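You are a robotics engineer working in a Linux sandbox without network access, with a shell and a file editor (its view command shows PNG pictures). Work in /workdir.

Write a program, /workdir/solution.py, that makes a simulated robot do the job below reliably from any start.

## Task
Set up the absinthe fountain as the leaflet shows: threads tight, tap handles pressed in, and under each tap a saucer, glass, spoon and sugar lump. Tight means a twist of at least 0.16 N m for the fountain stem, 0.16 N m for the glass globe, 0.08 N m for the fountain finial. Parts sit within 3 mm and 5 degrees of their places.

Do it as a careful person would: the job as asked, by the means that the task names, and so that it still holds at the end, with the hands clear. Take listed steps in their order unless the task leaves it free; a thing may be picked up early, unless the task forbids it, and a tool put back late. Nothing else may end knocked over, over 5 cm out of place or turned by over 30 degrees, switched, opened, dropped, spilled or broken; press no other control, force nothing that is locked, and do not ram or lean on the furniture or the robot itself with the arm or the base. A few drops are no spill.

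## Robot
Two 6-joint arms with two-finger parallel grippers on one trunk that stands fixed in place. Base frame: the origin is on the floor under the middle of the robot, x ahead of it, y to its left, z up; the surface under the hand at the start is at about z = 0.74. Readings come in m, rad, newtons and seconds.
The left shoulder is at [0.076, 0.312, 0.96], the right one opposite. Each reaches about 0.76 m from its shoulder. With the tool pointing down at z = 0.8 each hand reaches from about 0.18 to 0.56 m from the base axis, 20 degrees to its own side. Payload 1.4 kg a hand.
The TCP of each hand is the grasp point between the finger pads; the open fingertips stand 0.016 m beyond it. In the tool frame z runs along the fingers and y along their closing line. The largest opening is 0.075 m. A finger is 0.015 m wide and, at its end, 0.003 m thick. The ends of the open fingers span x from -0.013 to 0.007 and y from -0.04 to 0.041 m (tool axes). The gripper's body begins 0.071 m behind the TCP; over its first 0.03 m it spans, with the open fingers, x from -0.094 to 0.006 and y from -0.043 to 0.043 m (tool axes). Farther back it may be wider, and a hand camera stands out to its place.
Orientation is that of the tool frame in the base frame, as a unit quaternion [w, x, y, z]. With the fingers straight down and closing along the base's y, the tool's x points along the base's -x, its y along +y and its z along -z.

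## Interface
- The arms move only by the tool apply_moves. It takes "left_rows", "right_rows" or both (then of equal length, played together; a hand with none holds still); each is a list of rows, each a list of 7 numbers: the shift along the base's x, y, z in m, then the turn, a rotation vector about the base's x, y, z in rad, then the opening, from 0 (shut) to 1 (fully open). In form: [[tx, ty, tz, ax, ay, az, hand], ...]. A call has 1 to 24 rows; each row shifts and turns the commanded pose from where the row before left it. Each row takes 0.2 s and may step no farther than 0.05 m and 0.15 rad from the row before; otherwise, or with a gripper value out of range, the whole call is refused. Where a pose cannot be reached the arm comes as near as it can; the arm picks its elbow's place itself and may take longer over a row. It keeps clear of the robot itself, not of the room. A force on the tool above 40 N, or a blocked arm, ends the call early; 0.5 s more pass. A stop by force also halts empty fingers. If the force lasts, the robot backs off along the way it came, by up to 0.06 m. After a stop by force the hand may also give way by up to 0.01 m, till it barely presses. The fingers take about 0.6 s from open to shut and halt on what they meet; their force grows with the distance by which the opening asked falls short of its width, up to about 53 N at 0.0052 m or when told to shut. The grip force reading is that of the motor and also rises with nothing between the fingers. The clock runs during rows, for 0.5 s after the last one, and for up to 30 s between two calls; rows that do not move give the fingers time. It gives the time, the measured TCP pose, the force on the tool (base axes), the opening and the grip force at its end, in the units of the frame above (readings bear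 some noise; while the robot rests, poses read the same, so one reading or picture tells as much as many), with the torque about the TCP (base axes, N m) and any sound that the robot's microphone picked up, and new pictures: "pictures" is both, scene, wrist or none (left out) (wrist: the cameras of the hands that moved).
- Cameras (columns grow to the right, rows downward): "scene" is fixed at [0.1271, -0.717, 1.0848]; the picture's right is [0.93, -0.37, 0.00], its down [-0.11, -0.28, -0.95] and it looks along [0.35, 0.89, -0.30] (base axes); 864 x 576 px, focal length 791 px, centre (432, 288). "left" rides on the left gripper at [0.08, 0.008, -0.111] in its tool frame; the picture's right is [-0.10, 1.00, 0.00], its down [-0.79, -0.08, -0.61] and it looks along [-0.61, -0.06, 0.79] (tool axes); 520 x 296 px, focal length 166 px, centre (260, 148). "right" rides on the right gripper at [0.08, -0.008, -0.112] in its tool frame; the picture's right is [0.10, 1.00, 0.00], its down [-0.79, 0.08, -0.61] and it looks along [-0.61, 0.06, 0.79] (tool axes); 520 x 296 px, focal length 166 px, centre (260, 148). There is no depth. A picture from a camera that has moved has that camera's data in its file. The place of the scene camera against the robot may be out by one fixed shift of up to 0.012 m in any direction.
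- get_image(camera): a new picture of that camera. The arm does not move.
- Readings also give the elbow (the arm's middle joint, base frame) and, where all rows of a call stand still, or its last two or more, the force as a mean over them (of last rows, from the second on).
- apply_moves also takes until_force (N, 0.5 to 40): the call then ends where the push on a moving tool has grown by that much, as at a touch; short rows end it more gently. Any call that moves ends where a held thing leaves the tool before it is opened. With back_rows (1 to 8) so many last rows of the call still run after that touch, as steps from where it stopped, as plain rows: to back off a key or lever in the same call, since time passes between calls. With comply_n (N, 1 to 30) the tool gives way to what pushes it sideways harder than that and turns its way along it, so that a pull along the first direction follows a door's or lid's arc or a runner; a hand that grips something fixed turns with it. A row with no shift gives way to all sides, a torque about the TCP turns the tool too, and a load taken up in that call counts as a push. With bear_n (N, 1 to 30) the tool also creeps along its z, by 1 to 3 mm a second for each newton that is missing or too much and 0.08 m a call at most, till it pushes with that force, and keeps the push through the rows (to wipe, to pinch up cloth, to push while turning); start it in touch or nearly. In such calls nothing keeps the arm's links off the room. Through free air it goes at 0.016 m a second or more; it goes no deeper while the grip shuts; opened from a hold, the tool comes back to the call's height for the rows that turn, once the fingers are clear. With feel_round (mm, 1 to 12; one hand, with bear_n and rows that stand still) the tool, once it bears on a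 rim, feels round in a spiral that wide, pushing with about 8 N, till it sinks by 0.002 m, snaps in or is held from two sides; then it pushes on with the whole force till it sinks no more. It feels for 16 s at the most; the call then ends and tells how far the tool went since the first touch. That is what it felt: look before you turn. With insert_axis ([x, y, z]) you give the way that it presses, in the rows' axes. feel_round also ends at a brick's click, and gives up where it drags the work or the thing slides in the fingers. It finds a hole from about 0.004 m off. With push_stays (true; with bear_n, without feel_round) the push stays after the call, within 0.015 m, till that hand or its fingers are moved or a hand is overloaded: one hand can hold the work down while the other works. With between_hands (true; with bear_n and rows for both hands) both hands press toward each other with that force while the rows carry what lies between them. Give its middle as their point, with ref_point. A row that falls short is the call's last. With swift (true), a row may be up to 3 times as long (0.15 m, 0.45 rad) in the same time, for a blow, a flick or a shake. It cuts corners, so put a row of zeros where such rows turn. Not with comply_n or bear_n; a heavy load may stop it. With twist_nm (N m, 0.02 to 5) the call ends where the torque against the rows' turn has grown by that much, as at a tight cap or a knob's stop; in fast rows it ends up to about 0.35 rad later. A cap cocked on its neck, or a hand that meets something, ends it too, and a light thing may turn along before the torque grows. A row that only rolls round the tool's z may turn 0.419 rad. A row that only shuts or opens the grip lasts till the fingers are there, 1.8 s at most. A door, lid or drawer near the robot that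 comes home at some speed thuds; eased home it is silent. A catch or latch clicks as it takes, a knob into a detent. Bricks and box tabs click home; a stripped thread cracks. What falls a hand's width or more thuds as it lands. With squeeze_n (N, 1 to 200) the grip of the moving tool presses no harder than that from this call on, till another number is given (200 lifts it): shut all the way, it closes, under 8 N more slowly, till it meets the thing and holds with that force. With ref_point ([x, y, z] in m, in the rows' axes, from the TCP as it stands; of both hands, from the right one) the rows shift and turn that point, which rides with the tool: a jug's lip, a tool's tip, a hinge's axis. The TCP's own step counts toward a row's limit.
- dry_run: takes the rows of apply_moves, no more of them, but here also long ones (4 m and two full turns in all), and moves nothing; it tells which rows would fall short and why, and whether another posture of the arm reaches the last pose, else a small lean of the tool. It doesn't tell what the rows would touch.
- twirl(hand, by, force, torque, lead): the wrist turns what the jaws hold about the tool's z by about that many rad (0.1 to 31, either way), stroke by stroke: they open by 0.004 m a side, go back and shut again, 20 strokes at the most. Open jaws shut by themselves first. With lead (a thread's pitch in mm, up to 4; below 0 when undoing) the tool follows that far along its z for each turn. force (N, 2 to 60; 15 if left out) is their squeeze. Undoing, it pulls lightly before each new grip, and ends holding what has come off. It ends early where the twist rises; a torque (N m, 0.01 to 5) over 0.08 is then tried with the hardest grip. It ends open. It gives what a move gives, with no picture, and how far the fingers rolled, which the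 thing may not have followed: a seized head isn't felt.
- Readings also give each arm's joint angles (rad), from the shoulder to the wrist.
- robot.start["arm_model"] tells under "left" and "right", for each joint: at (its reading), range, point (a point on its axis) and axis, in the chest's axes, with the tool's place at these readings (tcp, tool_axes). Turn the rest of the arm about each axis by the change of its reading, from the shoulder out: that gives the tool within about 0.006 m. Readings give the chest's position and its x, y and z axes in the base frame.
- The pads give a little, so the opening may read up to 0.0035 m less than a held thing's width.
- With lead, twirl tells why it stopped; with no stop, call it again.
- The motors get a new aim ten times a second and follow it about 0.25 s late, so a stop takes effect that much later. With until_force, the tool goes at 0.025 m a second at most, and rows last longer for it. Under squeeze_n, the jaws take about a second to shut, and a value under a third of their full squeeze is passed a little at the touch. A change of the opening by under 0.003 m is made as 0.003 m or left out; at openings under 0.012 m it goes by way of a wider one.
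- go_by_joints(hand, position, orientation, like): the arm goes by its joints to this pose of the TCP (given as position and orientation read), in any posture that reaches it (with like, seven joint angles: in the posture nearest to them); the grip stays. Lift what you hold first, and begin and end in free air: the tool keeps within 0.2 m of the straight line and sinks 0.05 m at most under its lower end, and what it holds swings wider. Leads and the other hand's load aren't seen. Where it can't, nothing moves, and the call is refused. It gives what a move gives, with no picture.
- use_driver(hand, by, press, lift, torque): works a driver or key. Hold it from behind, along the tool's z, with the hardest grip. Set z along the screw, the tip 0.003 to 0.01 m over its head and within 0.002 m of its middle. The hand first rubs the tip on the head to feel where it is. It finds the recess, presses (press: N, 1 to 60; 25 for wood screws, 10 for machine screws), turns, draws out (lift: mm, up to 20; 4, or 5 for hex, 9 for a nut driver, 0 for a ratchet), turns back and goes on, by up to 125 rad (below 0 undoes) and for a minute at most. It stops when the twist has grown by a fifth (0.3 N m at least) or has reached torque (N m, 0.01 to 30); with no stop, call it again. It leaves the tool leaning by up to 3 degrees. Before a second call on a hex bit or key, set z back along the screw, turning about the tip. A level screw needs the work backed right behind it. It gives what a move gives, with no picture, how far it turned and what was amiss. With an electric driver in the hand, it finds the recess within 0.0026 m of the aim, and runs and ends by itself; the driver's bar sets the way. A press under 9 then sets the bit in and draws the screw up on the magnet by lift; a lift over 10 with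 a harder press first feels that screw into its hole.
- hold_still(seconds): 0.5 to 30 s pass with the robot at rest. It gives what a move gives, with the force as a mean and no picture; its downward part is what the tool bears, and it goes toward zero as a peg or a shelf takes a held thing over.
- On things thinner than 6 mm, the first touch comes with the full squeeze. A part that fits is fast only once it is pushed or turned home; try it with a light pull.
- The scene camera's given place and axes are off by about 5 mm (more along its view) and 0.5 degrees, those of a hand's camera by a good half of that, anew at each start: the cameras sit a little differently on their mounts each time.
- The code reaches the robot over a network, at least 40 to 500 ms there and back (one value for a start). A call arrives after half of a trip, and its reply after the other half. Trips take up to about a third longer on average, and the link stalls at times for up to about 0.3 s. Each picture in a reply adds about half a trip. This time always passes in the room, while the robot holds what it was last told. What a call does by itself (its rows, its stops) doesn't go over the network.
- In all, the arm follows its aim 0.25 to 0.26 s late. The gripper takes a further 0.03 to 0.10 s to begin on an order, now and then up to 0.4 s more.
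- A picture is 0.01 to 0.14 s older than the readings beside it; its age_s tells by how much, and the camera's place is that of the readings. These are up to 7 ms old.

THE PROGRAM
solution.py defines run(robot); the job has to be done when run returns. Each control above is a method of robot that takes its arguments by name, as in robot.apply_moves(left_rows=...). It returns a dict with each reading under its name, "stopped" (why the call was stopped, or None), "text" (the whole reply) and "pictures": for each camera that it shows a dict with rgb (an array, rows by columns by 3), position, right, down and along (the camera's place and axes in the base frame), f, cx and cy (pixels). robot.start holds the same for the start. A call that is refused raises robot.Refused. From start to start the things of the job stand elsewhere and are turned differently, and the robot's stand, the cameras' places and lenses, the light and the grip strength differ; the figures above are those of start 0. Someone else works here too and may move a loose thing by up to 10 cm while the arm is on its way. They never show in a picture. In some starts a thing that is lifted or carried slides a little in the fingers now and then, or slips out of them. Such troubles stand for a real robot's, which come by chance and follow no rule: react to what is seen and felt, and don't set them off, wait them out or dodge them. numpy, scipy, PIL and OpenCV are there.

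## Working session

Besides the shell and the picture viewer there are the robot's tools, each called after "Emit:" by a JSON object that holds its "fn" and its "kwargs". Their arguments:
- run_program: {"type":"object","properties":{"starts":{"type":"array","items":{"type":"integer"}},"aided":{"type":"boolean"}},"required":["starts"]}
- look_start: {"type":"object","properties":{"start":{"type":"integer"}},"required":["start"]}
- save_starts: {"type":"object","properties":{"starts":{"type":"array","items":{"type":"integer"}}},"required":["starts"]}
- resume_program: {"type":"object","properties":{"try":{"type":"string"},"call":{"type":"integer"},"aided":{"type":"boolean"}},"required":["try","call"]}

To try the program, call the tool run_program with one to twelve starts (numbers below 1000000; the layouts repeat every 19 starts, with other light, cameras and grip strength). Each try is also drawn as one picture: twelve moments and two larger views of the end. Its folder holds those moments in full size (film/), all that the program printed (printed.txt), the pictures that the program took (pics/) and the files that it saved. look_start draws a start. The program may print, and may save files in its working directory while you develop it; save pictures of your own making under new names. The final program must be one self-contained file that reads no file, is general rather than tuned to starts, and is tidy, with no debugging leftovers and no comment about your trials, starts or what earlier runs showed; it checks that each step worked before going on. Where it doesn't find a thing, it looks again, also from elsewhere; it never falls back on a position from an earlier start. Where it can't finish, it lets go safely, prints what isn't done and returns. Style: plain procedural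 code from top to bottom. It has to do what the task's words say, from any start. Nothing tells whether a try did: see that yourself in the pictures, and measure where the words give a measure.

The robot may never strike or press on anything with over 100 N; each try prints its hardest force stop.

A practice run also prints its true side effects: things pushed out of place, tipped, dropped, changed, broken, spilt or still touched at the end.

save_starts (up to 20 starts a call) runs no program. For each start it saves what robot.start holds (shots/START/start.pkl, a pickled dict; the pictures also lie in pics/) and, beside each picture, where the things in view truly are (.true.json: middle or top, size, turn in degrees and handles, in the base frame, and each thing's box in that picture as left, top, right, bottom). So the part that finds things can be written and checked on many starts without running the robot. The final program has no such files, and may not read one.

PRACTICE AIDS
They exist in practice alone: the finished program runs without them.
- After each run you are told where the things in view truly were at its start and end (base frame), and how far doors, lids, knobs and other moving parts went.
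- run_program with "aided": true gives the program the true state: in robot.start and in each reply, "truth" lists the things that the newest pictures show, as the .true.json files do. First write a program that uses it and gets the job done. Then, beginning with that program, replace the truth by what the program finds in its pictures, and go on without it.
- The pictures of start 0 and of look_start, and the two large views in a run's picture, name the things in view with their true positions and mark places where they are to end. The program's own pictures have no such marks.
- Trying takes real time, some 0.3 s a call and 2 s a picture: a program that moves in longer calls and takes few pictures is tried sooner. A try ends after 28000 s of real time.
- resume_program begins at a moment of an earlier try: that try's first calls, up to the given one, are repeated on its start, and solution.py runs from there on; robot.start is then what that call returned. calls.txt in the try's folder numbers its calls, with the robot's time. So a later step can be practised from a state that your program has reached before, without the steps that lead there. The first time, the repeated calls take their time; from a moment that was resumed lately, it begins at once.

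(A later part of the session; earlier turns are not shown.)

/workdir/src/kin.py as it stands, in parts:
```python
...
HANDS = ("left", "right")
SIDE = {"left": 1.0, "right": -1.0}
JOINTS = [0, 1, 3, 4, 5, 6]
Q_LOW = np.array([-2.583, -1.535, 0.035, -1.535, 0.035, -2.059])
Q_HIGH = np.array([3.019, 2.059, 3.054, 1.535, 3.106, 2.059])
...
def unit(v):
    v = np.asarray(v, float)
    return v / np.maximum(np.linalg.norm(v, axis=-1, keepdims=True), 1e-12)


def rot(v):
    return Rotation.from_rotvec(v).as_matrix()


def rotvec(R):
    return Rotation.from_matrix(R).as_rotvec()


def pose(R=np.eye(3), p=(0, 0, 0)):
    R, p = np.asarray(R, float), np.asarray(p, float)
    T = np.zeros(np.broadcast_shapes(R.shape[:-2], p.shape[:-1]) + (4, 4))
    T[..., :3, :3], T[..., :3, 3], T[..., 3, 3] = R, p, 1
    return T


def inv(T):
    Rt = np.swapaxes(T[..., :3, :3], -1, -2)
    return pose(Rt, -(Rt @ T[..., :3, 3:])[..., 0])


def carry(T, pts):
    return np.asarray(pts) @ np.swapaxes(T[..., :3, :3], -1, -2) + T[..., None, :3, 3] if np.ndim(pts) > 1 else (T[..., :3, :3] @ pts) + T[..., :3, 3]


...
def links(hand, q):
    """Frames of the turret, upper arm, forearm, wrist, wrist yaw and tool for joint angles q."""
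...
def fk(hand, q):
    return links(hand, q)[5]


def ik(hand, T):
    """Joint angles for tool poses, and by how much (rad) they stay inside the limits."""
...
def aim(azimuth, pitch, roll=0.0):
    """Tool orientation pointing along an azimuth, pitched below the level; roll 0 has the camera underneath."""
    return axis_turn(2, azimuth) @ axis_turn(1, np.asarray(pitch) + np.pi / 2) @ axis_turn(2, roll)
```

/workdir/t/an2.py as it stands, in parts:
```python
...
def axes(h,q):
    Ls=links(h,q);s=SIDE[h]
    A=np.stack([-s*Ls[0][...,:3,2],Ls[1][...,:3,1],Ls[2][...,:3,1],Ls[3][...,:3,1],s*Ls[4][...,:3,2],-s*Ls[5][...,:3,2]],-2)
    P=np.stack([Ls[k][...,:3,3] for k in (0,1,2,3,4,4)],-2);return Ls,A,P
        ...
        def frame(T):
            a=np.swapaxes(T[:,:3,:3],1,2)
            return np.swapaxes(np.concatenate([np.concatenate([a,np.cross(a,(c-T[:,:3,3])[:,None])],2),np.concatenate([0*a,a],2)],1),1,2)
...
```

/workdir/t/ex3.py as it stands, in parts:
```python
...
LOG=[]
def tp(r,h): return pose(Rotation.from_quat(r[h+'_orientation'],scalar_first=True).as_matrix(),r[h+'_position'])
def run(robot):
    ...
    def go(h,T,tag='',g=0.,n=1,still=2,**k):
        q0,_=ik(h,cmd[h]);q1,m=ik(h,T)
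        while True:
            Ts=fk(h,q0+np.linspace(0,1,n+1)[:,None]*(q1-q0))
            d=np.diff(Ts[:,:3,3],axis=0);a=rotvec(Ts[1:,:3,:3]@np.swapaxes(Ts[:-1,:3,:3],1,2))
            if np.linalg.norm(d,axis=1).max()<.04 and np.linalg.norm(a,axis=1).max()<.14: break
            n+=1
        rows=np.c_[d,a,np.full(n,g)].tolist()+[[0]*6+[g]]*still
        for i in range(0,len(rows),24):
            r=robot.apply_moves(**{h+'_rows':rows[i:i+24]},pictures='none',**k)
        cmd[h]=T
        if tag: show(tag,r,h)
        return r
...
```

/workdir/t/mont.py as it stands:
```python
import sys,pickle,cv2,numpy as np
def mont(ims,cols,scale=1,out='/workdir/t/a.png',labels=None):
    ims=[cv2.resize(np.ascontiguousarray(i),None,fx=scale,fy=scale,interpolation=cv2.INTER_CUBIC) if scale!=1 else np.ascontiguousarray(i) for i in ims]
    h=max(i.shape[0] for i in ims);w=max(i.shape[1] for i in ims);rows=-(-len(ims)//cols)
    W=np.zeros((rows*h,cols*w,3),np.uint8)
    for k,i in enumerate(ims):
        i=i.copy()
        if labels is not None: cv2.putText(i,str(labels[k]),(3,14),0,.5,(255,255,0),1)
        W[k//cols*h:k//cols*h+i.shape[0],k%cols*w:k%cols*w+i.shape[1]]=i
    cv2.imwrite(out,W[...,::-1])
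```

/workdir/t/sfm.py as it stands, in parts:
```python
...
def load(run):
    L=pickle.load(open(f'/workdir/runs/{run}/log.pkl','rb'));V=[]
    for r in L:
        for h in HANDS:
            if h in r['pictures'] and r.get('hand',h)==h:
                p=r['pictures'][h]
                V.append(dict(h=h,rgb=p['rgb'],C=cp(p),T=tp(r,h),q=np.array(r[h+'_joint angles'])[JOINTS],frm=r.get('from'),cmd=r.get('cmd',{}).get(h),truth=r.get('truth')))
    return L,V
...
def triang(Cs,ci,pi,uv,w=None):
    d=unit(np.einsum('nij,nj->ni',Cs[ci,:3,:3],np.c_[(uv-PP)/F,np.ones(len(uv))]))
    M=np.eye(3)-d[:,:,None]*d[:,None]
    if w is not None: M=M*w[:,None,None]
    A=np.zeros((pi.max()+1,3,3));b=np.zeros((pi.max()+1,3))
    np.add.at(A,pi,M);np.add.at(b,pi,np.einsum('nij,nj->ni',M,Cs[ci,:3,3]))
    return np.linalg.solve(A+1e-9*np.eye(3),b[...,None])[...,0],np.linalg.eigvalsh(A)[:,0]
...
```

```bash
cd /workdir
cd t; cat > an5.py <<'E'
from sfm import *
from an2 import axes
for run in ['004_start3','004_start6','004_start7']:
    L,V=load(run)
    for h in HANDS:
        W=[v for v in V if v['h']==h]
        M=np.array([inv(fk(h,v['q']))@v['C'] for v in W])
        r=rotvec(M[:,:3,:3]);print(run,h,M[:,:3,3].mean(0)*1000,M[:,:3,3].std(0)*1000,r.mean(0).round(4).tolist(),r.std(0)*1000, (np.array([fk(h,v['q'])[:3,3]-v['T'][:3,3] for v in W])*1000).std(0))
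A=[];b=[]
for run in ['004_start3','004_start6']:
    L,V=load(run)
    for r in L[1:]:
        h=r['hand'];q=np.array(r[h+'_joint angles'])[JOINTS];e=ik(h,r['cmd'][h])[0]-q
        if abs(e).max()>.02: continue
        Ls,Ax,P=axes(h,q);J=np.c_[np.cross(Ax,Ls[5][:3,3]-P),Ax]
        A.append(e);b.append(-J@np.r_[r[h+'_mean force'],r[h+'_moment']])
A=np.array(A);b=np.array(b);print((A*b).sum(0)/(A*A).sum(0),[np.corrcoef(A[:,j],b[:,j])[0,1].round(2) for j in range(6)],b.std(0))
E
python3 an5.py; cd ..; python3 -c "
from PIL import Image
im=Image.open('shots/0/pics/000_scene.png').point(lambda v:255*(v/255)**.6)
W=Image.new('RGB',(1700,800))
W.paste(im.crop((100,0,520,260)).resize((1260,780),Image.BICUBIC),(0,0))
im=Image.open('shots/4/pics/000_scene.png').point(lambda v:255*(v/255)**.6)
W.paste(im.crop((570,50,790,380)).resize((440,660),Image.BICUBIC),(1260,0))
W.save('t/a.png')"
```

```text
004_start3 left [  80.067    7.848 -111.114] [0.707 0.513 0.353] [-0.4965, -0.5475, 1.6025] [1.167 1.168 0.934] [0.201 0.255 0.255]
004_start3 right [  79.74    -7.828 -112.482] [0.578 0.578 0.429] [-0.5335, -0.4844, 1.4166] [1.025 0.981 1.172] [0.226 0.253 0.287]
004_start6 left [  80.119    8.001 -110.951] [0.511 0.462 0.308] [-0.4967, -0.5483, 1.6028] [1.687 1.107 1.058] [0.21  0.205 0.294]
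004_start6 right [  79.673   -7.554 -112.024] [0.591 0.965 0.53 ] [-0.5342, -0.4847, 1.4155] [1.789 1.293 1.098] [0.222 0.248 0.326]
004_start7 left [  80.222    7.662 -111.705] [0.84  0.83  0.506] [-0.4966, -0.5466, 1.6001] [1.275 1.518 1.058] [0.231 0.246 0.273]
004_start7 right [  81.395   -7.48  -111.573] [0.55  0.831 0.49 ] [-0.5327, -0.4842, 1.4136] [1.159 1.227 0.875] [0.208 0.228 0.283]
[2.173 8.331 0.143 4.148 1.396 0.348] [np.float64(0.06), np.float64(0.23), np.float64(-0.0), np.float64(0.14), np.float64(0.1), np.float64(0.04)] [0.195 0.24  0.394 0.268 0.075 0.05 ]
```

View /workdir/t/a.png

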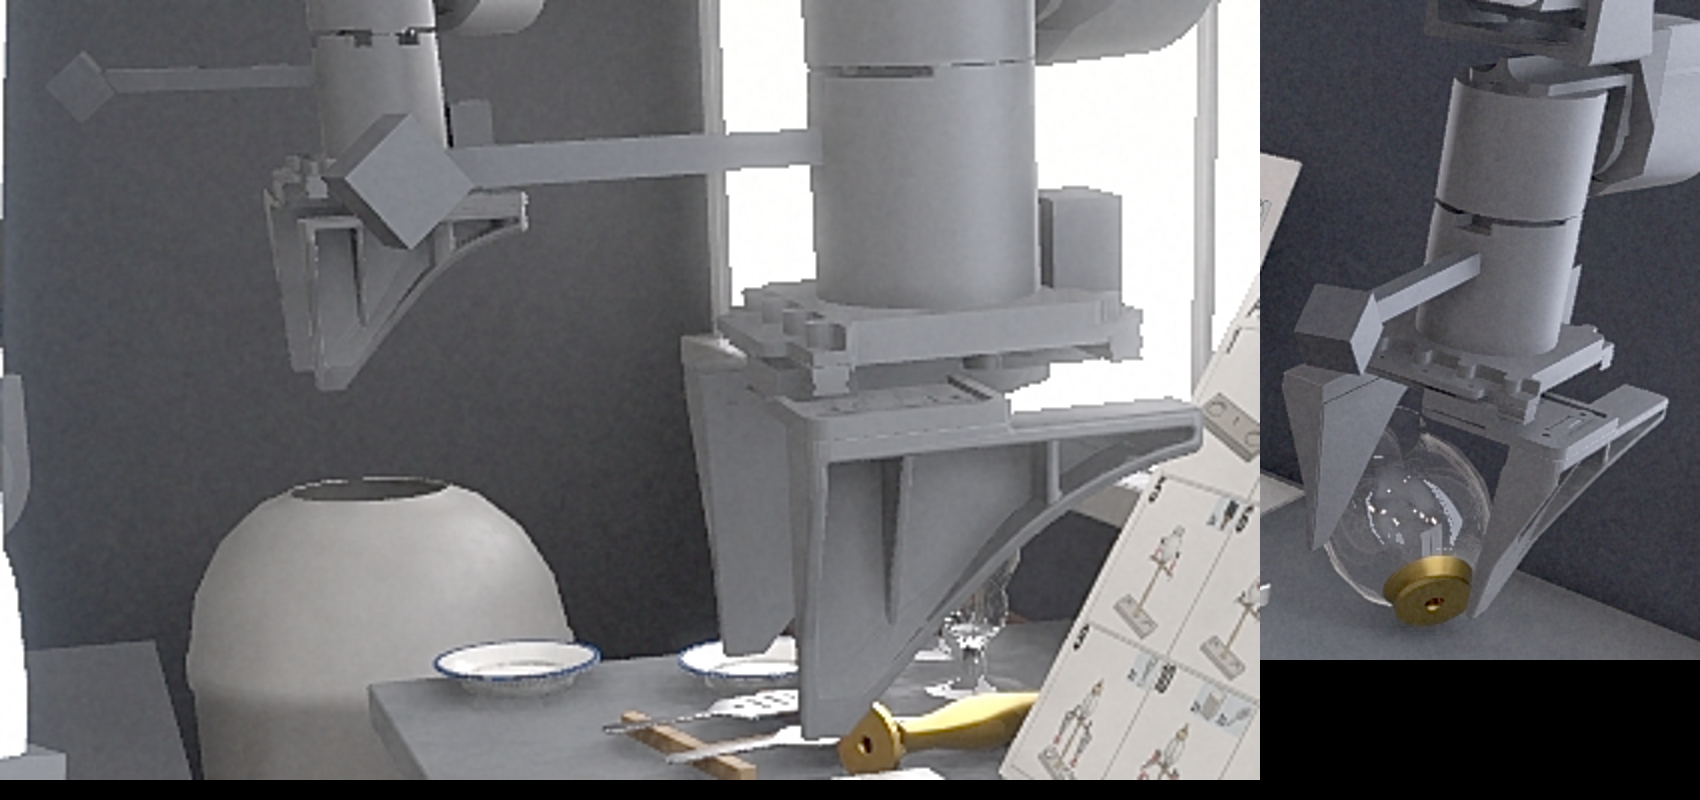

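```bash
cd /workdir/t; cat > an5.py <<'E'
from sfm import *
from an2 import axes
for run in ['004_start3','004_start6','004_start7']:
    L,V=load(run)
    for h in HANDS:
        W=[v for v in V if v['h']==h]
        for nm,T in (('fk',np.array([fk(h,v['q']) for v in W])),('rd',np.array([v['T'] for v in W]))):
            C=np.array([v['C'] for v in W])
            A=np.concatenate([T[:,:3,:3],np.tile(np.eye(3),(len(T),1,1))],2);b=(C-T)[:,:3,3]
            x=np.linalg.lstsq(A.reshape(-1,6),b.ravel(),rcond=None)[0]
            R0=T[0,:3,:3].T@C[0,:3,:3];br=rotvec(C[:,:3,:3]@np.swapaxes(T[:,:3,:3]@R0,1,2));xr=np.linalg.lstsq(A.reshape(-1,6),br.ravel(),rcond=None)[0]
            print(run,h,nm,(x*1000).round(1),((b-A@x).std(0)*1000).round(2),(xr*1000).round(1),((br-A@xr).std(0)*1000).round(2))
        r=rotvec(np.array([fk(h,v['q'])[:3,:3]@v['T'][:3,:3].T for v in W]));print('    ',r.std(0)*1000)
E
python3 an5.py
```

```text
004_start3 left fk [  80.     7.9 -111.4   -0.1   -0.9   -0.3] [0.21 0.22 0.23] [-0.4 -0.8 -0.1  1.3  0.4 -0.6] [0.81 0.85 0.72]
004_start3 left rd [  80.1    7.8 -111.5   -0.    -0.9   -0.4] [0.14 0.16 0.17] [ 1.3 -0.6 -1.   1.3  0.5 -0.5] [0.79 0.81 0.88]
     [1.122 1.254 1.085]
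004_start3 right fk [  80.    -7.8 -111.7   -0.6    0.2    1. ] [0.2  0.26 0.27] [ 1.1 -0.   0.   1.2  0.5 -0.2] [0.73 1.03 0.7 ]
004_start3 right rd [  80.    -7.8 -111.6   -0.7    0.2    1.1] [0.2  0.18 0.18] [ 0.6  0.5 -0.2  1.1  0.5 -0.4] [0.92 0.77 0.82]
     [1.048 1.337 1.039]
004_start6 left fk [  80.     7.9 -111.5    0.3    0.8   -0.4] [0.22 0.18 0.23] [-0.2 -1.4 -1.8 -0.  -0.5 -1.9] [0.8  0.89 0.66]
004_start6 left rd [  80.1    7.8 -111.6    0.4    0.8   -0.4] [0.18 0.19 0.2 ] [-0.6  1.  -1.2 -0.  -0.4 -2.2] [0.75 0.75 1.01]
     [1.183 1.248 1.247]
004_start6 right fk [  80.    -7.9 -111.5    0.5   -0.4    1.2] [0.24 0.19 0.22] [-0.3  1.5 -2.   0.  -0.5 -1.9] [0.64 0.9  0.89]
004_start6 right rd [  80.1   -7.9 -111.6    0.6   -0.4    1.2] [0.18 0.16 0.16] [ 1.3  0.4 -2.2 -0.1 -0.1 -2. ] [0.76 0.85 0.76]
     [0.927 1.164 1.133]
004_start7 left fk [  80.1    7.9 -111.7   -1.    -0.3   -0.6] [0.26 0.27 0.26] [-1.4 -1.7  0.7 -1.1 -0.6  2.6] [0.83 0.83 0.94]
004_start7 left rd [  80.1    7.8 -111.5   -1.1   -0.3   -0.5] [0.19 0.19 0.16] [-0.3  0.7  1.5 -0.4 -0.6  1.6] [0.92 0.75 0.85]
     [1.186 1.135 1.224]
004_start7 right fk [  80.1   -7.9 -111.5    0.     0.9    1.5] [0.22 0.23 0.26] [-0.6  1.5  1.9 -0.8 -0.7  2.2] [0.76 0.94 0.71]
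004_start7 right rd [  80.1   -7.8 -111.5   -0.     0.9    1.5] [0.17 0.17 0.19] [-0.5  0.4  1.4 -0.7 -0.4  2. ] [0.76 0.78 0.65]
     [1.025 1.151 1.03 ]
```

```bash
cd /workdir/t; python3 -c "
from mont import *
ims=[];lab=[]
for h in ['left','right']:
  for i in [0,1,2,3,4,5,6,7]:
    im=cv2.imread(f'../shots/{i}/pics/000_{h}.png')[...,::-1]
    im=(255*(im/255.)**.55).astype(np.uint8)[100:296,110:410].copy()
    im[::20,::20]=(255,0,0)
    ims.append(im);lab.append(f'{h}{i}')
mont(ims,4,1.5,labels=lab)"
```

```text
(no output)
```

View /workdir/t/a.png

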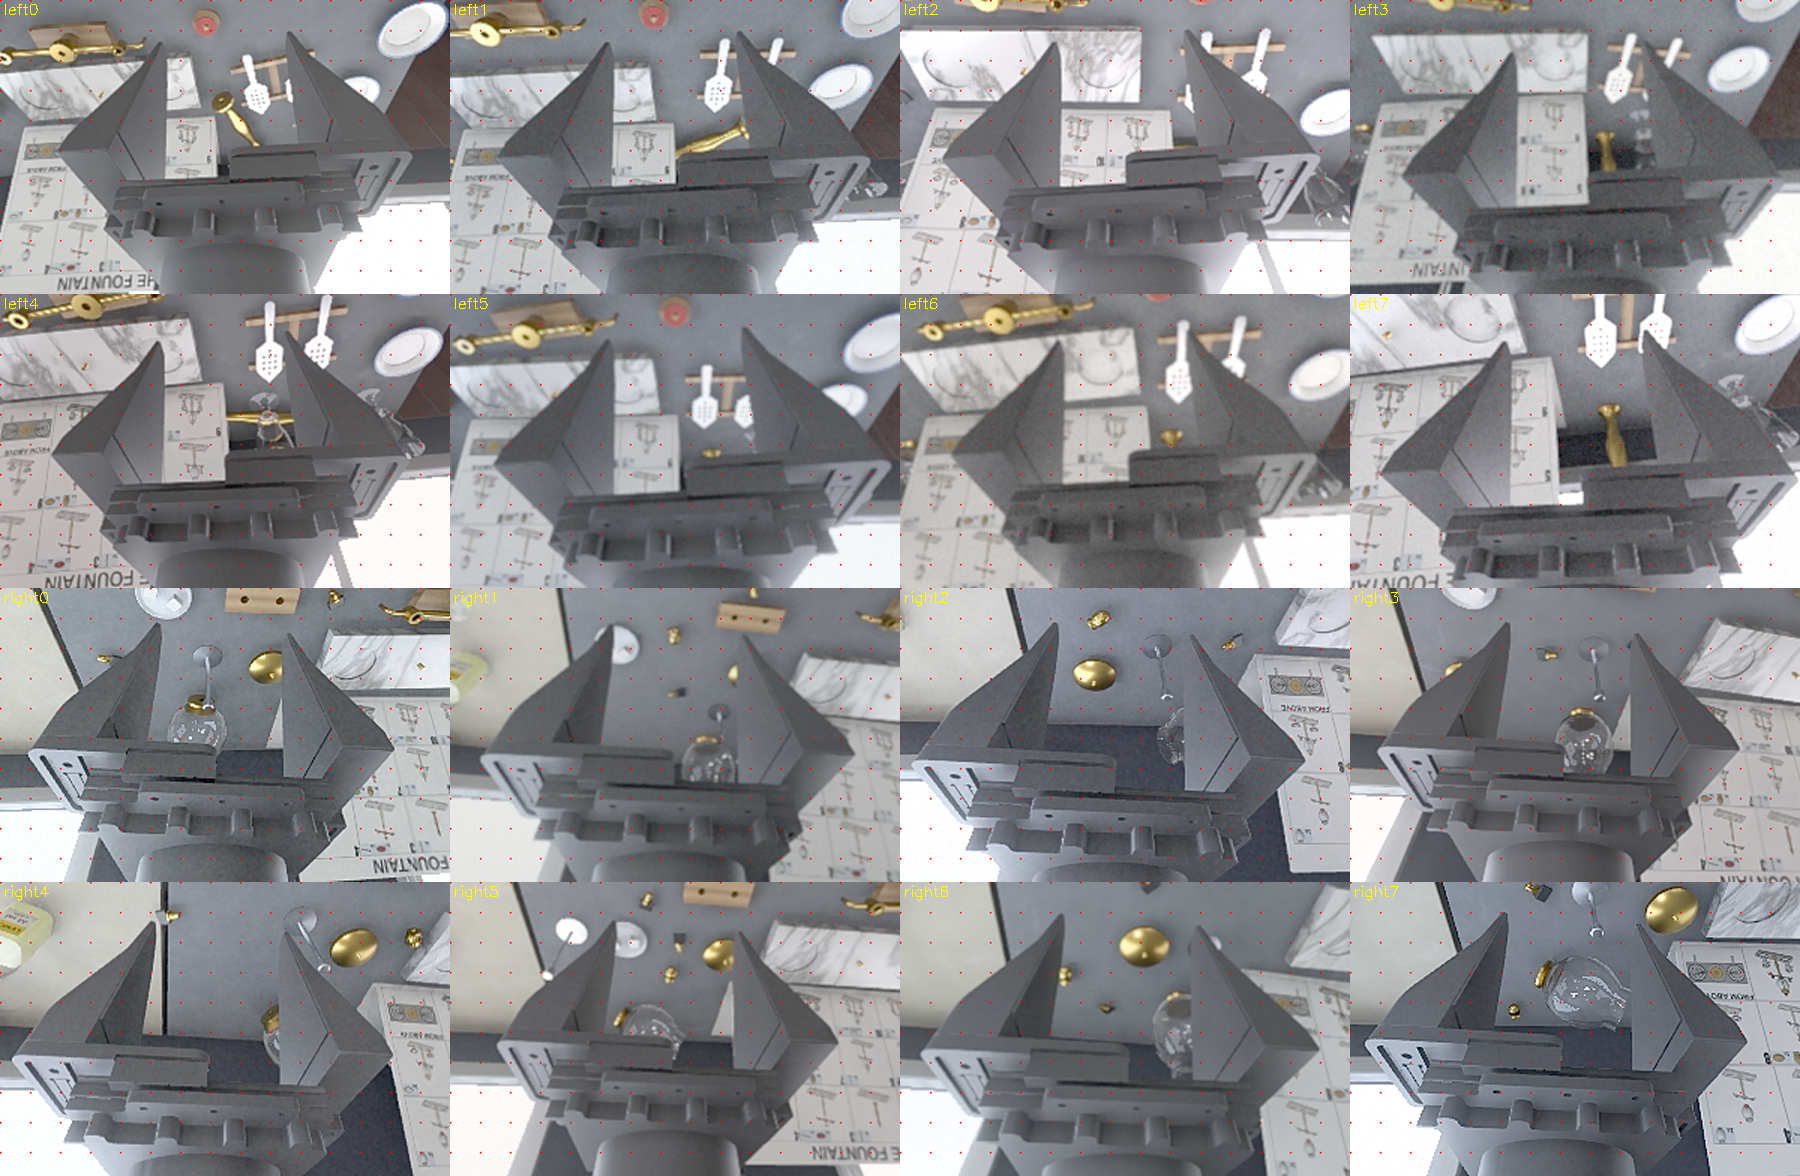

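```bash
cd /workdir
cat > src/head.py <<'E'
"""Sets up the absinthe fountain with two arms, guided by the hand cameras."""
from types import SimpleNamespace as Bag

import cv2
import numpy as np
from scipy import sparse
from scipy.spatial.transform import Rotation

cv2.setNumThreads(1)
rad = np.radians
rng = np.random.default_rng(0)
E
sed -i '1,3d' src/kin.py
cat > src/arm.py <<'E'
STIFFNESS = np.array([80.0, 80.0, 80.0, 10.0, 10.0, 10.0])
STICTION = np.array([2.5, 3.5, 3.5, 3.5, 3.0, 2.5]) * 1e-3
LINK_MASSES = [(1, 1.47, (0, 0, 0.132)), (2, 0.98, (0.12, 0, 0.054)), (3, 0.47, (0.06, 0, 0)),
               (4, 0.4, (0, 0, 0)), (5, 0.7, (-0.035, 0, -0.09))]
MAX_GAP = 0.075

S = Bag(robot=None, now=None, aim={}, gap={}, held={}, offset={}, flex={}, mount={}, things={}, views=[])


class Trouble(Exception):
    """A step did not go as planned and has to be tried again."""


def jacobian(hand, q, point=None):
    """Turn (first three rows) and shift of a point riding on the tool, for each joint."""
    frames, s = links(hand, q), SIDE[hand]
    point = frames[5][..., :3, 3] if point is None else point
    axes = np.stack([k * f[..., :3, i] for f, i, k in zip(frames, (2, 1, 1, 1, 2, 2), (-s, 1, 1, 1, s, -s))], -2)
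    origins = np.stack([frames[k][..., :3, 3] for k in (0, 1, 2, 3, 4, 4)], -2)
    return np.swapaxes(np.concatenate([axes, np.cross(axes, point[..., None, :] - origins)], -1), -1, -2)


def own_torque(hand, q):
    frames, torque = links(hand, q), np.zeros(np.shape(q))
    for k, mass, centre in LINK_MASSES:
        torque[..., :k + 1] -= 9.81 * mass * jacobian(hand, q, carry(frames[k], np.array(centre, float)))[..., 5, :k + 1]
    return torque


def load_torque(hand, q):
    held = S.held[hand]
    if held is None:
        return np.zeros(np.shape(q))
    return -9.81 * held.mass * jacobian(hand, q, carry(fk(hand, q) @ held.in_hand, held.shape.centre))[..., 5, :]


def bend(hand, q):
    """What the true joint angles have beyond the read ones."""
    return S.offset[hand] + S.flex[hand] * (own_torque(hand, q) + load_torque(hand, q))


def read_joints(hand):
    q = np.array(S.now[hand + "_joint angles"])[JOINTS]
    J = jacobian(hand, q)[3:]
    return q + J.T @ np.linalg.solve(J @ J.T + 0.05 * np.eye(3), S.now[hand + "_position"] - fk(hand, q)[:3, 3])


def joints(hand):
    q = read_joints(hand)
    return q + bend(hand, q)


def tool(hand):
    return fk(hand, joints(hand))


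def gap(hand):
    return S.now[hand + "_finger_gap"]


def call(name, **arguments):
    S.now = getattr(S.robot, name)(**arguments)
    return S.now


def motor_aim(hand, q):
    """The joint command that holds the true joint angles q against the load."""
    read = q - bend(hand, q)
    return read - load_torque(hand, read) / STIFFNESS


def rows_to(hand, aims, gaps):
    T = np.concatenate([S.aim[hand][None], fk(hand, np.clip(aims, Q_LOW + 0.02, Q_HIGH - 0.02))])
    turns = rotvec(T[1:, :3, :3] @ np.swapaxes(T[:-1, :3, :3], 1, 2))
    return np.c_[np.diff(T[:, :3, 3], axis=0), turns, np.clip(np.broadcast_to(gaps, len(turns)) / MAX_GAP, 0, 1)], T[1:]


def send(hand, aims, gaps=None, **options):
    """Plays a list of joint commands, one for each row; tells why it stopped early, if it did."""
    gaps = S.gap[hand] if gaps is None else np.asarray(gaps, float)
    rows, poses = rows_to(hand, np.atleast_2d(aims), gaps)
    call("apply_moves", **{hand + "_rows": rows.tolist()}, pictures="none", **options)
    S.aim[hand], S.gap[hand] = poses[-1], float(np.ravel(gaps)[-1])
    if S.now["stopped"] or "short" in S.now["text"]:
        S.aim[hand] = fk(hand, read_joints(hand))
        return S.now["stopped"] or "fell short"
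    return None


def aimed(hand):
    return ik(hand, S.aim[hand])[0]


def follow(hand, path, speed=1.0, **options):
    """Moves through true joint angles, easing in and out; speed 1 is about 0.17 m a second."""
    path = np.concatenate([aimed(hand)[None], motor_aim(hand, np.atleast_2d(path))])
    fine = np.concatenate([np.linspace(a, b, 12, endpoint=False) for a, b in zip(path, path[1:])] + [path[-1:]])
    T = fk(hand, fine)
    turn = np.linalg.norm(rotvec(T[1:, :3, :3] @ np.swapaxes(T[:-1, :3, :3], 1, 2)), axis=1)
    cost = np.maximum(np.linalg.norm(np.diff(T[:, :3, 3], axis=0), axis=1) / 0.034, turn / 0.135)
    far = np.r_[0, np.cumsum(np.maximum(cost, np.abs(np.diff(fine, axis=0)).max(1) / 0.16) + 1e-9)] / speed
    legs = int(np.ceil(far[-1] / 21))
    for leg in range(legs):
        count = int(np.ceil(far[-1] / legs)) + 2
        pace = np.minimum(1, np.minimum(np.arange(1, count + 1), np.arange(count, 0, -1)) / 2.5)
        at = (leg + np.cumsum(pace) / pace.sum()) * far[-1] / legs
        aims = np.stack([np.interp(at, far, fine[:, j]) for j in range(6)], 1)
        step = np.diff(np.r_[aimed(hand)[None], aims], axis=0)
        stopped = send(hand, aims + STICTION * np.tanh(np.cumsum(step[::-1], 0)[::-1] / 0.004) * (speed < 0.6), **options)
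        if stopped:
            return stopped
    return None
E
cat > src/calib.py <<'E'
CAMERA_AXES = [[-0.0976, 0.9952, 0.0], [-0.7868, -0.0772, -0.6123], [-0.6094, -0.0598, 0.7906]]
CAMERA_PLACE = (0.080, 0.0079, -0.1115)
USUAL_FLEX = rad([0.0, 0.04, 0.025, 0.31, 0.45, 0.3])


def nominal_mount(hand):
    s = SIDE[hand]
    u, _, vt = np.linalg.svd(np.array(CAMERA_AXES).T * [[s, 1, 1], [1, s, s], [s, 1, 1]])
    return pose(u @ vt, np.multiply(CAMERA_PLACE, (1, s, 1)))


def snap(hand):
    """A new picture of a hand's camera, with all that is needed to place it."""
    picture = S.robot.get_image(camera=hand)["pictures"][hand]
    q = read_joints(hand)
    view = Bag(hand=hand, rgb=np.asarray(picture["rgb"], np.uint8), f=picture["f"], read=q, gap=gap(hand),
               centre=np.array([picture["cx"], picture["cy"]]) - 0.5, torque=own_torque(hand, q) + load_torque(hand, q))
    place_view(view)
    return view


def place_view(view, play=0.0):
    view.q = view.read + S.offset[view.hand] + S.flex[view.hand] * view.torque + play
    view.tool = fk(view.hand, view.q)
    view.pose = view.tool @ S.mount[view.hand]


def project(view, points):
    """Pixels and depths of points in the base frame."""
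    local = (points - view.pose[:3, 3]) @ view.pose[:3, :3]
    return local[..., :2] / np.maximum(local[..., 2:], 1e-3) * view.f + view.centre, local[..., 2]


def camera_rays(view, pixels):
    return unit(np.concatenate([(pixels - view.centre) / view.f, np.ones(np.shape(pixels)[:-1] + (1,))], -1))


def describe(view):
    grey = (255 * (cv2.cvtColor(view.rgb, cv2.COLOR_RGB2GRAY) / 255) ** 0.7).astype(np.uint8)
    sift = cv2.SIFT_create(900, contrastThreshold=0.015, enable_precise_upscale=True)
    spots, looks = sift.detectAndCompute(grey, cv2.erode(np.uint8(~hand_mask(view)), np.ones((9, 9))))
    view.spots = camera_rays(view, np.array([k.pt for k in spots]))
    view.sizes = np.array([k.size for k in spots])
    view.looks = np.sqrt(looks / looks.sum(1, keepdims=True))


def match_views(views):
    """Pairs of like spots, as rows of view, spot, view, spot."""
    pairs = []
    for i, a in enumerate(views):
        for j, b in enumerate(views[:i]):
            likeness = a.looks @ b.looks.T
            best = likeness.argmax(1)
            top = np.partition(likeness, -2, 1)[:, -2:]
            ia = np.nonzero((1 - top[:, 1] < 0.62 * (1 - top[:, 0])) & (likeness.argmax(0)[best] == np.arange(len(best))))[0]
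            pairs.append(np.c_[np.full(len(ia), i), ia, np.full(len(ia), j), best[ia]])
    return np.concatenate(pairs)


def ray_miss(a, b, base):
    return (np.cross(a, b) * base).sum(1) / np.sqrt((np.cross(base, a) ** 2 + np.cross(base, b) ** 2).sum(1) + 1e-7)


def calibrate(views, pairs, mount_terms=None):
    """Finds joint offsets, joint flex and camera mounts that make the rays of matched spots meet."""
    count = len(views)
    first = np.cumsum([0] + [len(v.spots) for v in views])
    spots, sizes = np.concatenate([v.spots for v in views]), np.concatenate([v.sizes for v in views])
    ia, ib = first[pairs[:, 0]] + pairs[:, 1], first[pairs[:, 2]] + pairs[:, 3]
    uses = np.bincount(np.r_[ia, ib])
    noise = (0.25 + 0.035 * (sizes[ia] + sizes[ib])) / views[0].f * np.sqrt(spots[ia, 2] * spots[ib, 2])
    spread = np.r_[np.tile(np.r_[rad([0.5, 0.4, 0.5, 3, 3, 3]), 0.35 * USUAL_FLEX + 1e-6, [rad(0.3)] * 3, 0.003, 0.003, 0.005], 2),
                   np.tile(rad([0.04, 0.04, 0.05, 0.08, 0.08, 0.08]), count)]
    x = np.zeros(len(spread))
    for k, hand in enumerate(HANDS):
        change = inv(nominal_mount(hand)) @ S.mount[hand]
        x[18 * k:18 * k + 18] = np.r_[S.offset[hand], S.flex[hand] - USUAL_FLEX, rotvec(change[:3, :3]), change[:3, 3]]
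    for tolerance in [40, 30, 20, 15, 10, 7, 5, 4, 3, 2, 2, 2, 2, 2, 0]:
        for k, hand in enumerate(HANDS):
            own = x[18 * k:18 * k + 18]
            S.offset[hand], S.flex[hand] = own[:6].copy(), USUAL_FLEX + own[6:12]
            S.mount[hand] = nominal_mount(hand) @ pose(rot(own[12:15]), own[15:])
        chain = np.zeros((count, 6, len(x)))
        for i, v in enumerate(views):
            place_view(v, x[36 + 6 * i:42 + 6 * i])
            J, k = jacobian(v.hand, v.q, v.pose[:3, 3]), 18 * HANDS.index(v.hand)
            chain[i, :, k:k + 18] = np.c_[J, J * v.torque, np.kron(np.eye(2), v.pose[:3, :3])]
            chain[i, :, 36 + 6 * i:42 + 6 * i] = J
        poses = np.array([v.pose for v in views])
        a = np.einsum("nij,nj->ni", poses[pairs[:, 0], :3, :3], spots[ia])
        b = np.einsum("nij,nj->ni", poses[pairs[:, 2], :3, :3], spots[ib])
        base = poses[pairs[:, 0], :3, 3] - poses[pairs[:, 2], :3, 3]
        miss = ray_miss(a, b, base)
        if tolerance == 0:
            break
        shifts = np.stack([ray_miss(a, b, base + 1e-6 * e) - miss for e in np.eye(3)], 1) * 1e6
        turns_a = np.stack([ray_miss(a + 1e-6 * np.cross(e, a), b, base) - miss for e in np.eye(3)], 1) * 1e6
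        turns_b = -turns_a - np.cross(base, shifts)
        weight = 1 / (1 + (miss / noise / tolerance) ** 2) / noise / np.sqrt((uses[ia] + uses[ib]) / 2) / max(1, tolerance / 6)
        columns = np.c_[6 * pairs[:, :1] + np.arange(6), 6 * pairs[:, 2:3] + np.arange(6)]
        J = sparse.csr_matrix(((np.c_[turns_a, shifts, turns_b, -shifts] * weight[:, None]).ravel(), columns.ravel(),
                               12 * np.arange(len(miss) + 1)), shape=(len(miss), 6 * count))
        chain = chain.reshape(6 * count, -1)
        H = chain.T @ (J.T @ J).toarray() @ chain + np.diag(spread ** -2.0)
        g = chain.T @ (J.T @ (miss * weight)) + x / spread ** 2
        for k, hand in enumerate(HANDS):
            if mount_terms:
                span = slice(18 * k + 12, 18 * k + 18)
                information, measured = mount_terms[hand]
                H[span, span] += information
                g[span] += information @ (x[span] - measured)
        x -= np.linalg.solve(H, g)
    S.calibration = Bag(x=x, doubt=np.linalg.inv(H)[:36, :36])
    return np.abs(miss) < 2.5 * noise
E
cat > t/dev.py <<'E'
import os
os.environ['OPENBLAS_NUM_THREADS']='1'
import sys,pickle,time,glob,json
sys.path.insert(0,'/workdir/t')
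for _m in open('/workdir/src/ORDER').read().split():
    exec(compile(open(f'/workdir/src/{_m}.py').read(),f'/workdir/src/{_m}.py','exec'))
from mont import mont
np.set_printoptions(precision=3,suppress=True,linewidth=200)
def reset():
    for h in HANDS: S.offset[h]=np.zeros(6);S.flex[h]=USUAL_FLEX.copy();S.mount[h]=nominal_mount(h);S.held[h]=None
E
echo head kin arm calib > src/ORDER
cat > t/c1.py <<'E'
exec(open('/workdir/t/dev.py').read())
def hand_mask(v):
    m=np.zeros((296,520),np.uint8);cv2.fillPoly(m,[np.array([(205,112),(228,112),(228,195),(292,195),(292,112),(315,112),(395,195),(395,235),(345,296),(175,296),(125,235),(125,195)])],1);return m>0
for run in sys.argv[1:]:
    reset();V=[]
    for r in pickle.load(open(f'/workdir/runs/{run}/log.pkl','rb'))[1:]:
        h=r['hand'];S.now=r;q=read_joints(h)
        v=Bag(hand=h,rgb=r['pictures'][h]['rgb'],f=165.6,read=q,centre=np.array([259.5,147.5]),torque=own_torque(h,q));place_view(v);describe(v);V.append(v)
    V=V[::2];t=time.time();P=match_views(V);print(len(P),time.time()-t);ok=calibrate(V,P);print(ok.mean(),time.time()-t)
    x0=S.calibration.x[:36].reshape(2,18);sc=np.r_[[57.3]*15,[1000]*3]
    print(x0*sc);print(np.sqrt(np.diag(S.calibration.doubt)).reshape(2,18)*sc);print('play',np.degrees(S.calibration.x[36:].reshape(-1,6).std(0)))
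    test={h:ik(h,pose(aim(np.array([0,.5,-.3,.4])*SIDE[h],rad([80,50,45,30])),[(.45,.3*SIDE[h],.76),(.55,.55*SIDE[h],.76),(.45,.2*SIDE[h],1),(.45,.45*SIDE[h],1.15)]))[0] for h in HANDS}
    ref={h:fk(h,test[h]+bend(h,test[h])) for h in HANDS}
    for k in range(3):
        reset();W=V[k::3];ok=calibrate(W,match_views(W));print(len(W),ok.sum())
        for h in HANDS: T=fk(h,test[h]+bend(h,test[h]));print('  ',((T-ref[h])[:,:3,3]*1000).round(1).tolist(),(S.calibration.x[:36].reshape(2,18)-x0)[HANDS.index(h),15:]*1000)
E
cd t; python3 c1.py 004_start3 004_start6 004_start7
```

```text
43404 2.337007522583008
0.6672887291493872 3.5391550064086914
[[ 0.046 -0.192  0.077  0.334  0.347  1.879  0.     0.004  0.004  0.073  0.216 -0.004  0.101 -0.013  0.006 -1.529 -3.206  1.507]
 [-0.379 -0.301  0.366 -0.217 -1.514 -3.292  0.     0.006 -0.    -0.055  0.159 -0.003 -0.268  0.011 -0.087  1.949  0.233 -2.748]]
[[0.07  0.12  0.162 0.113 0.04  0.294 0.    0.009 0.008 0.042 0.095 0.104 0.031 0.179 0.231 0.663 0.304 0.355]
 [0.059 0.095 0.118 0.095 0.038 0.294 0.    0.006 0.008 0.049 0.098 0.104 0.029 0.181 0.231 0.681 0.251 0.41 ]]
play [0.023 0.008 0.014 0.033 0.054 0.043]
21 3155
   [[0.4, 1.2, -0.3], [-0.4, 1.6, -0.4], [0.8, 1.1, 0.1], [0.0, 1.4, 0.0]] [-0.051 -0.772 -0.325]
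   [[0.4, 0.5, -0.6], [0.5, 0.6, -0.6], [0.4, 0.7, -0.4], [0.8, 0.3, -0.4]] [-0.132 -0.385  0.791]
20 2579
   [[0.8, 0.7, -0.1], [0.3, 1.0, -0.1], [0.9, 0.5, 0.3], [0.4, 0.9, 0.4]] [0.351 1.151 0.239]
   [[1.5, 0.8, -0.6], [1.6, 0.5, -0.3], [1.2, 1.2, 0.1], [1.6, 0.4, 0.2]] [ 0.023  0.045 -0.031]
20 2549
   [[-0.2, -1.4, 0.1], [1.0, -1.6, 0.1], [-0.2, -1.4, 0.3], [0.6, -1.3, 0.4]] [-0.05   1.932 -0.241]
   [[0.8, 0.0, 1.4], [0.6, -0.2, 1.5], [-0.4, -0.1, 1.2], [-0.9, 0.4, 1.0]] [-0.569 -0.794  0.786]
61994 2.698906660079956
0.6459496080265832 4.231886386871338
[[ 0.987  0.043  0.027  1.574  1.005 -0.577  0.     0.006  0.003 -0.017 -0.024  0.033  0.238 -0.019 -0.039  1.148  1.079 -2.946]
 [-0.546  0.377 -0.198  3.697  0.158 -0.4    0.    -0.007 -0.002 -0.019  0.356 -0.006 -0.032 -0.007  0.063 -2.774  0.268  4.957]]
[[0.057 0.101 0.133 0.091 0.028 0.294 0.    0.008 0.008 0.039 0.093 0.104 0.03  0.178 0.232 0.657 0.277 0.318]
 [0.047 0.105 0.092 0.066 0.031 0.294 0.    0.008 0.008 0.049 0.085 0.104 0.026 0.18  0.231 0.639 0.188 0.269]]
play [0.035 0.011 0.017 0.039 0.067 0.049]
21 3610
   [[0.4, 1.8, 3.0], [-0.3, 2.8, 3.8], [-0.4, 2.1, 2.5], [-2.4, 1.3, 2.4]] [0.231 0.754 0.089]
   [[1.1, 0.8, 0.6], [1.3, 0.5, 1.2], [0.2, 0.9, 1.1], [0.3, 0.8, 1.2]] [ 2.559 -3.074  0.228]
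20 4967
   [[0.2, -0.5, 0.4], [0.4, -0.6, 0.9], [-0.3, -0.4, 0.2], [-0.1, -0.6, 0.3]] [ 0.402 -0.641  0.384]
   [[-0.2, -0.6, -0.2], [-0.7, -0.5, -0.3], [-0.1, -0.7, -0.3], [-0.4, -0.5, -0.3]] [ 0.292 -0.27   0.305]
20 3627
   [[1.7, -0.3, 0.9], [1.8, 0.4, 1.1], [1.0, -0.6, 1.7], [0.6, -0.1, 1.8]] [-0.629 -2.077 -0.46 ]
   [[0.3, 0.5, 0.8], [0.7, 0.6, 0.8], [-0.2, 0.5, 0.8], [-0.2, 0.7, 0.8]] [-0.282  0.227 -0.639]
39290 2.5332870483398438
0.6847543904301349 3.8657772541046143
[[ 1.221 -0.145  0.161 -3.118  0.387 -0.867  0.     0.006 -0.001 -0.013  0.269 -0.005 -0.081  0.03   0.031  0.155 -1.416  7.925]
 [-1.591  0.341 -0.16  -0.144 -1.008  2.895  0.     0.002  0.004  0.097 -0.004  0.014  0.152 -0.115 -0.112  2.077  3.439  0.997]]
[[0.059 0.105 0.132 0.097 0.033 0.295 0.    0.007 0.008 0.04  0.096 0.104 0.028 0.18  0.231 0.628 0.241 0.292]
 [0.052 0.13  0.126 0.101 0.057 0.295 0.    0.008 0.008 0.042 0.122 0.105 0.046 0.181 0.233 0.708 0.322 0.466]]
play [0.031 0.009 0.017 0.047 0.061 0.045]
21 2681
   [[-0.1, 0.8, -0.3], [-0.6, 1.0, -0.2], [0.3, 0.8, -0.4], [-0.0, 0.9, -0.5]] [-0.089 -0.388  0.231]
   [[-0.2, -0.2, -1.0], [-0.4, -0.2, -1.3], [0.5, -0.1, -0.7], [0.6, -0.5, -0.7]] [ 1.277 -0.663  0.483]
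20 2675
   [[-0.1, 1.5, 0.2], [-0.8, 2.1, -0.2], [0.5, 1.5, 0.3], [-0.6, 1.5, 0.3]] [-0.388  1.439 -0.342]
   [[2.5, 1.4, 2.6], [3.3, 0.6, 3.4], [0.6, 1.6, 3.5], [0.2, 1.6, 3.6]] [-1.829  0.612  2.025]
20 2517
   [[0.2, 0.6, 0.9], [-0.1, 0.9, 0.9], [-0.1, 0.6, 0.8], [-0.8, 0.4, 0.7]] [ 0.693  0.094 -1.098]
   [[0.1, 1.2, 1.6], [1.2, 1.3, 2.0], [-0.8, 1.1, 1.4], [-0.5, 1.6, 1.5]] [ 0.028 -0.193 -0.721]
```

```bash
cd /workdir; sed -i 's/np.r_\[rad(\[0.5, 0.4, 0.5, 3, 3, 3\])/np.r_[rad([1.0, 0.3, 0.3, 3, 3, 3])/; s/USUAL_FLEX = .*/USUAL_FLEX = rad([0.0, 0.042, 0.025, 0.32, 0.62, 0.35])/; s/0.35 \* USUAL_FLEX/0.2 * USUAL_FLEX/' src/calib.py
cat > t/design.py <<'E'
exec(open('/workdir/t/dev.py').read())
reset();r=np.random.default_rng(1)
def pts(n):
    a=np.c_[r.uniform(-.06,.06,n)+.44,r.uniform(-.17,.17,n)+.25,np.full(n,.76)]
    t=r.uniform(0,.29,2*n);b=np.c_[.53+.5*t,r.uniform(-.2,.2,2*n)+.25,.745+.866*t]
    c=np.c_[r.uniform(.3,.7,2*n),r.uniform(-.6,.8,2*n),np.full(2*n,.75)]
    return np.r_[a,b,c]
X=pts(40)
gx,gy=np.meshgrid(np.arange(.25,.76,.05),np.arange(-.4,.86,.05));G=np.c_[gx.ravel(),gy.ravel(),np.full(gx.size,.76)]
G=G[~((G[:,0]>.56)&(G[:,1]>.08)&(G[:,1]<.42))]
def vis(C,P):
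    l=(P-C[:3,3])@C[:3,:3];uv=l[:,:2]/np.maximum(l[:,2:],1e-3)*165.6
    ok=(l[:,2]>.05)&(abs(uv[:,0])<250)&(abs(uv[:,1])<140)&~((uv[:,1]>-25)&(abs(uv[:,0])<35+np.minimum(uv[:,1]+25,70)*1.1))
    return ok,l
cands=[]
while len(cands)<1500:
    h=HANDS[len(cands)%2]
    y=r.uniform(.1,.75) if h=='left' else r.uniform(-.45,.15)
    a=np.array([round(r.uniform(.26,.46),2),round(y,2),r.choice([.93,.93,.95,1.,1.05,1.1,1.15]),r.integers(-9,10)*10,r.integers(7,22)*5,r.integers(-10,11)*10])
    T=pose(aim(*rad(a[3:])),a[:3]);q,m=ik(h,T)
    if m<.12 or abs(q[4]-1.57)>1.1 or q[2]<.6 or q[2]>2.3 or q[1]<-.3: continue
    p=carry(T,np.array([[0,0,.016],[.1,0,-.11],[-.094,.05,-.06],[-.094,-.05,-.06]]))
    if p[:,2].min()<.912 or p[:,0].min()<.19 or p[:,0].max()>.53: continue
    C=T@S.mount[h];ok,l=vis(C,X)
    if ok.sum()<50: continue
    J=jacobian(h,q,C[:3,3]);ch=np.zeros((6,36));k=18*HANDS.index(h);ch[:,k:k+18]=np.c_[J,J*own_torque(h,q),np.kron(np.eye(2),C[:3,:3])]
    d=X[ok]-C[:3,3];n=np.linalg.norm(d,axis=1);u=d/n[:,None];P=(np.eye(3)-u[:,:,None]*u[:,None])/n[:,None,None]/.004
    sk=np.stack([np.cross(d,e) for e in np.eye(3)],2);Jc=np.concatenate([P@sk,-P],2)
    Jf=np.zeros((ok.sum(),3,36+3*len(X)+6));Jf[:,:,:36]=Jc@ch;Jf[:,:,-6:]=Jc@J
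    for i,j in enumerate(np.nonzero(ok)[0]): Jf[i,:,36+3*j:39+3*j]=P[i]
    Jf=Jf.reshape(-1,Jf.shape[2]).astype(np.float32)
    okg,lg=vis(C,G);cov=okg*np.minimum(1,(.3/np.linalg.norm(lg,axis=1))**2)
    cands.append((h,a,q,sparse.csr_matrix(Jf),cov))
sp=np.tile(np.r_[rad([1,.3,.3,3,3,3]),.2*USUAL_FLEX+1e-6,[rad(.3)]*3,.0005,.0005,.0005],2)
H=np.diag(np.r_[sp**-2.,np.full(3*len(X),1e3)])
B=[]
for k,h in enumerate(HANDS):
    test=ik(h,pose(aim(np.array([0,.5,-.3,.4,-1])*SIDE[h],rad([80,50,45,30,30])),[(.45,.3*SIDE[h],.76),(.55,.55*SIDE[h],.76),(.45,.2*SIDE[h],1),(.45,.25,1.15),(.4,.1,1.)]))[0]
    for q in test:
        J=jacobian(h,q);b=np.zeros((6,36));b[:,18*k:18*k+12]=np.c_[J,J*own_torque(h,q)];b[:3]*=.15;B.append(b)
B=np.concatenate(B);pl=np.diag(rad([.04,.04,.05,.08,.08,.08])**-2.)
def info(c):
    A=(c[3].T@c[3]).toarray().astype(float);return A[:-6,:-6]-A[:-6,-6:]@np.linalg.solve(A[-6:,-6:]+pl,A[-6:,:-6])
chosen=[];cov=np.zeros(len(G))
from scipy.linalg import cho_factor,cho_solve
for it in range(28):
    h=HANDS[it%2];best=None
    for i in r.choice(750,90,replace=False)*2+it%2:
        c=cands[i];Hn=H+info(c);Bf=np.zeros((len(H),len(B)));Bf[:36]=B.T
        v=np.sqrt((Bf*cho_solve(cho_factor(Hn+np.eye(len(H))*30),Bf)).sum()/10)*1000
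        s=np.log(v)*(1 if it>3 else .1)+1.2*np.exp(-(cov+c[4])/1.5).mean()
        if best is None or s<best[0]: best=(s,v,c,Hn)
    H=best[3];cov+=best[2][4];chosen.append(best[2]);print(it,best[2][0],best[2][1],round(best[1],2),np.exp(-cov/1.5).mean().round(2),flush=True)
for h in HANDS:
    L=[c for c in chosen if c[0]==h];q=np.array([0,.2,1.6,1.2,1.57,0]);out=[]
    while L:
        i=np.argmin([abs(c[2]-q).max()+.3*abs(c[2]-q).sum() for c in L]);c=L.pop(i);q=c[2];out.append(tuple(float(x) for x in c[1][:3])+tuple(int(x) for x in c[1][3:]))
    print(h,out)
E
cd t; time python3 design.py | tail -8
```

```text
22 left [  0.3    0.49   0.93 -10.    55.   -70.  ] 1.09 0.12
23 right [  0.29   0.01   0.95 -40.    90.   -30.  ] 1.08 0.11
24 left [  0.45   0.11   0.93 -60.    45.    20.  ] 1.06 0.1
25 right [ 0.37 -0.33  0.95 30.   40.   30.  ] 1.04 0.1
26 left [ 0.35  0.19  1.15  0.   50.   50.  ] 1.02 0.1
27 right [  0.39   0.11   0.93  60.    75.   -70.  ] 1.0 0.09
left [(0.32, 0.4, 0.93, 10, 105, 10), (0.34, 0.5, 0.95, -50, 90, -40), (0.42, 0.61, 0.95, -30, 50, -30), (0.32, 0.58, 1.15, 10, 50, 60), (0.45, 0.33, 0.93, -60, 90, 50), (0.45, 0.11, 0.93, -60, 45, 20), (0.38, 0.56, 0.93, -10, 40, -10), (0.3, 0.49, 0.93, -10, 55, -70), (0.45, 0.3, 0.93, 30, 45, -40), (0.35, 0.11, 0.93, 0, 65, -10), (0.41, 0.11, 1.05, 0, 55, 30), (0.35, 0.19, 1.15, 0, 50, 50), (0.36, 0.15, 0.93, 40, 35, 70), (0.42, 0.1, 0.93, -60, 90, -50)]
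right [(0.34, -0.35, 0.95, 90, 85, 60), (0.4, -0.38, 0.93, 60, 40, 20), (0.45, -0.28, 0.93, 70, 95, -50), (0.41, -0.01, 1.15, 50, 55, -100), (0.39, 0.11, 0.93, 60, 75, -70), (0.43, 0.15, 1.05, 20, 35, -50), (0.4, -0.02, 0.93, 40, 70, 20), (0.29, 0.01, 0.95, -40, 90, -30), (0.33, 0.11, 0.95, 30, 70, 60), (0.37, 0.11, 0.93, 50, 75, 50), (0.36, -0.03, 0.95, 10, 45, 70), (0.4, -0.2, 0.93, 50, 40, 60), (0.37, -0.33, 0.95, 30, 40, 30), (0.38, 0.1, 0.93, 60, 40, -100)]
real	0m25.904s
user	0m24.879s
sys	0m0.964s
```

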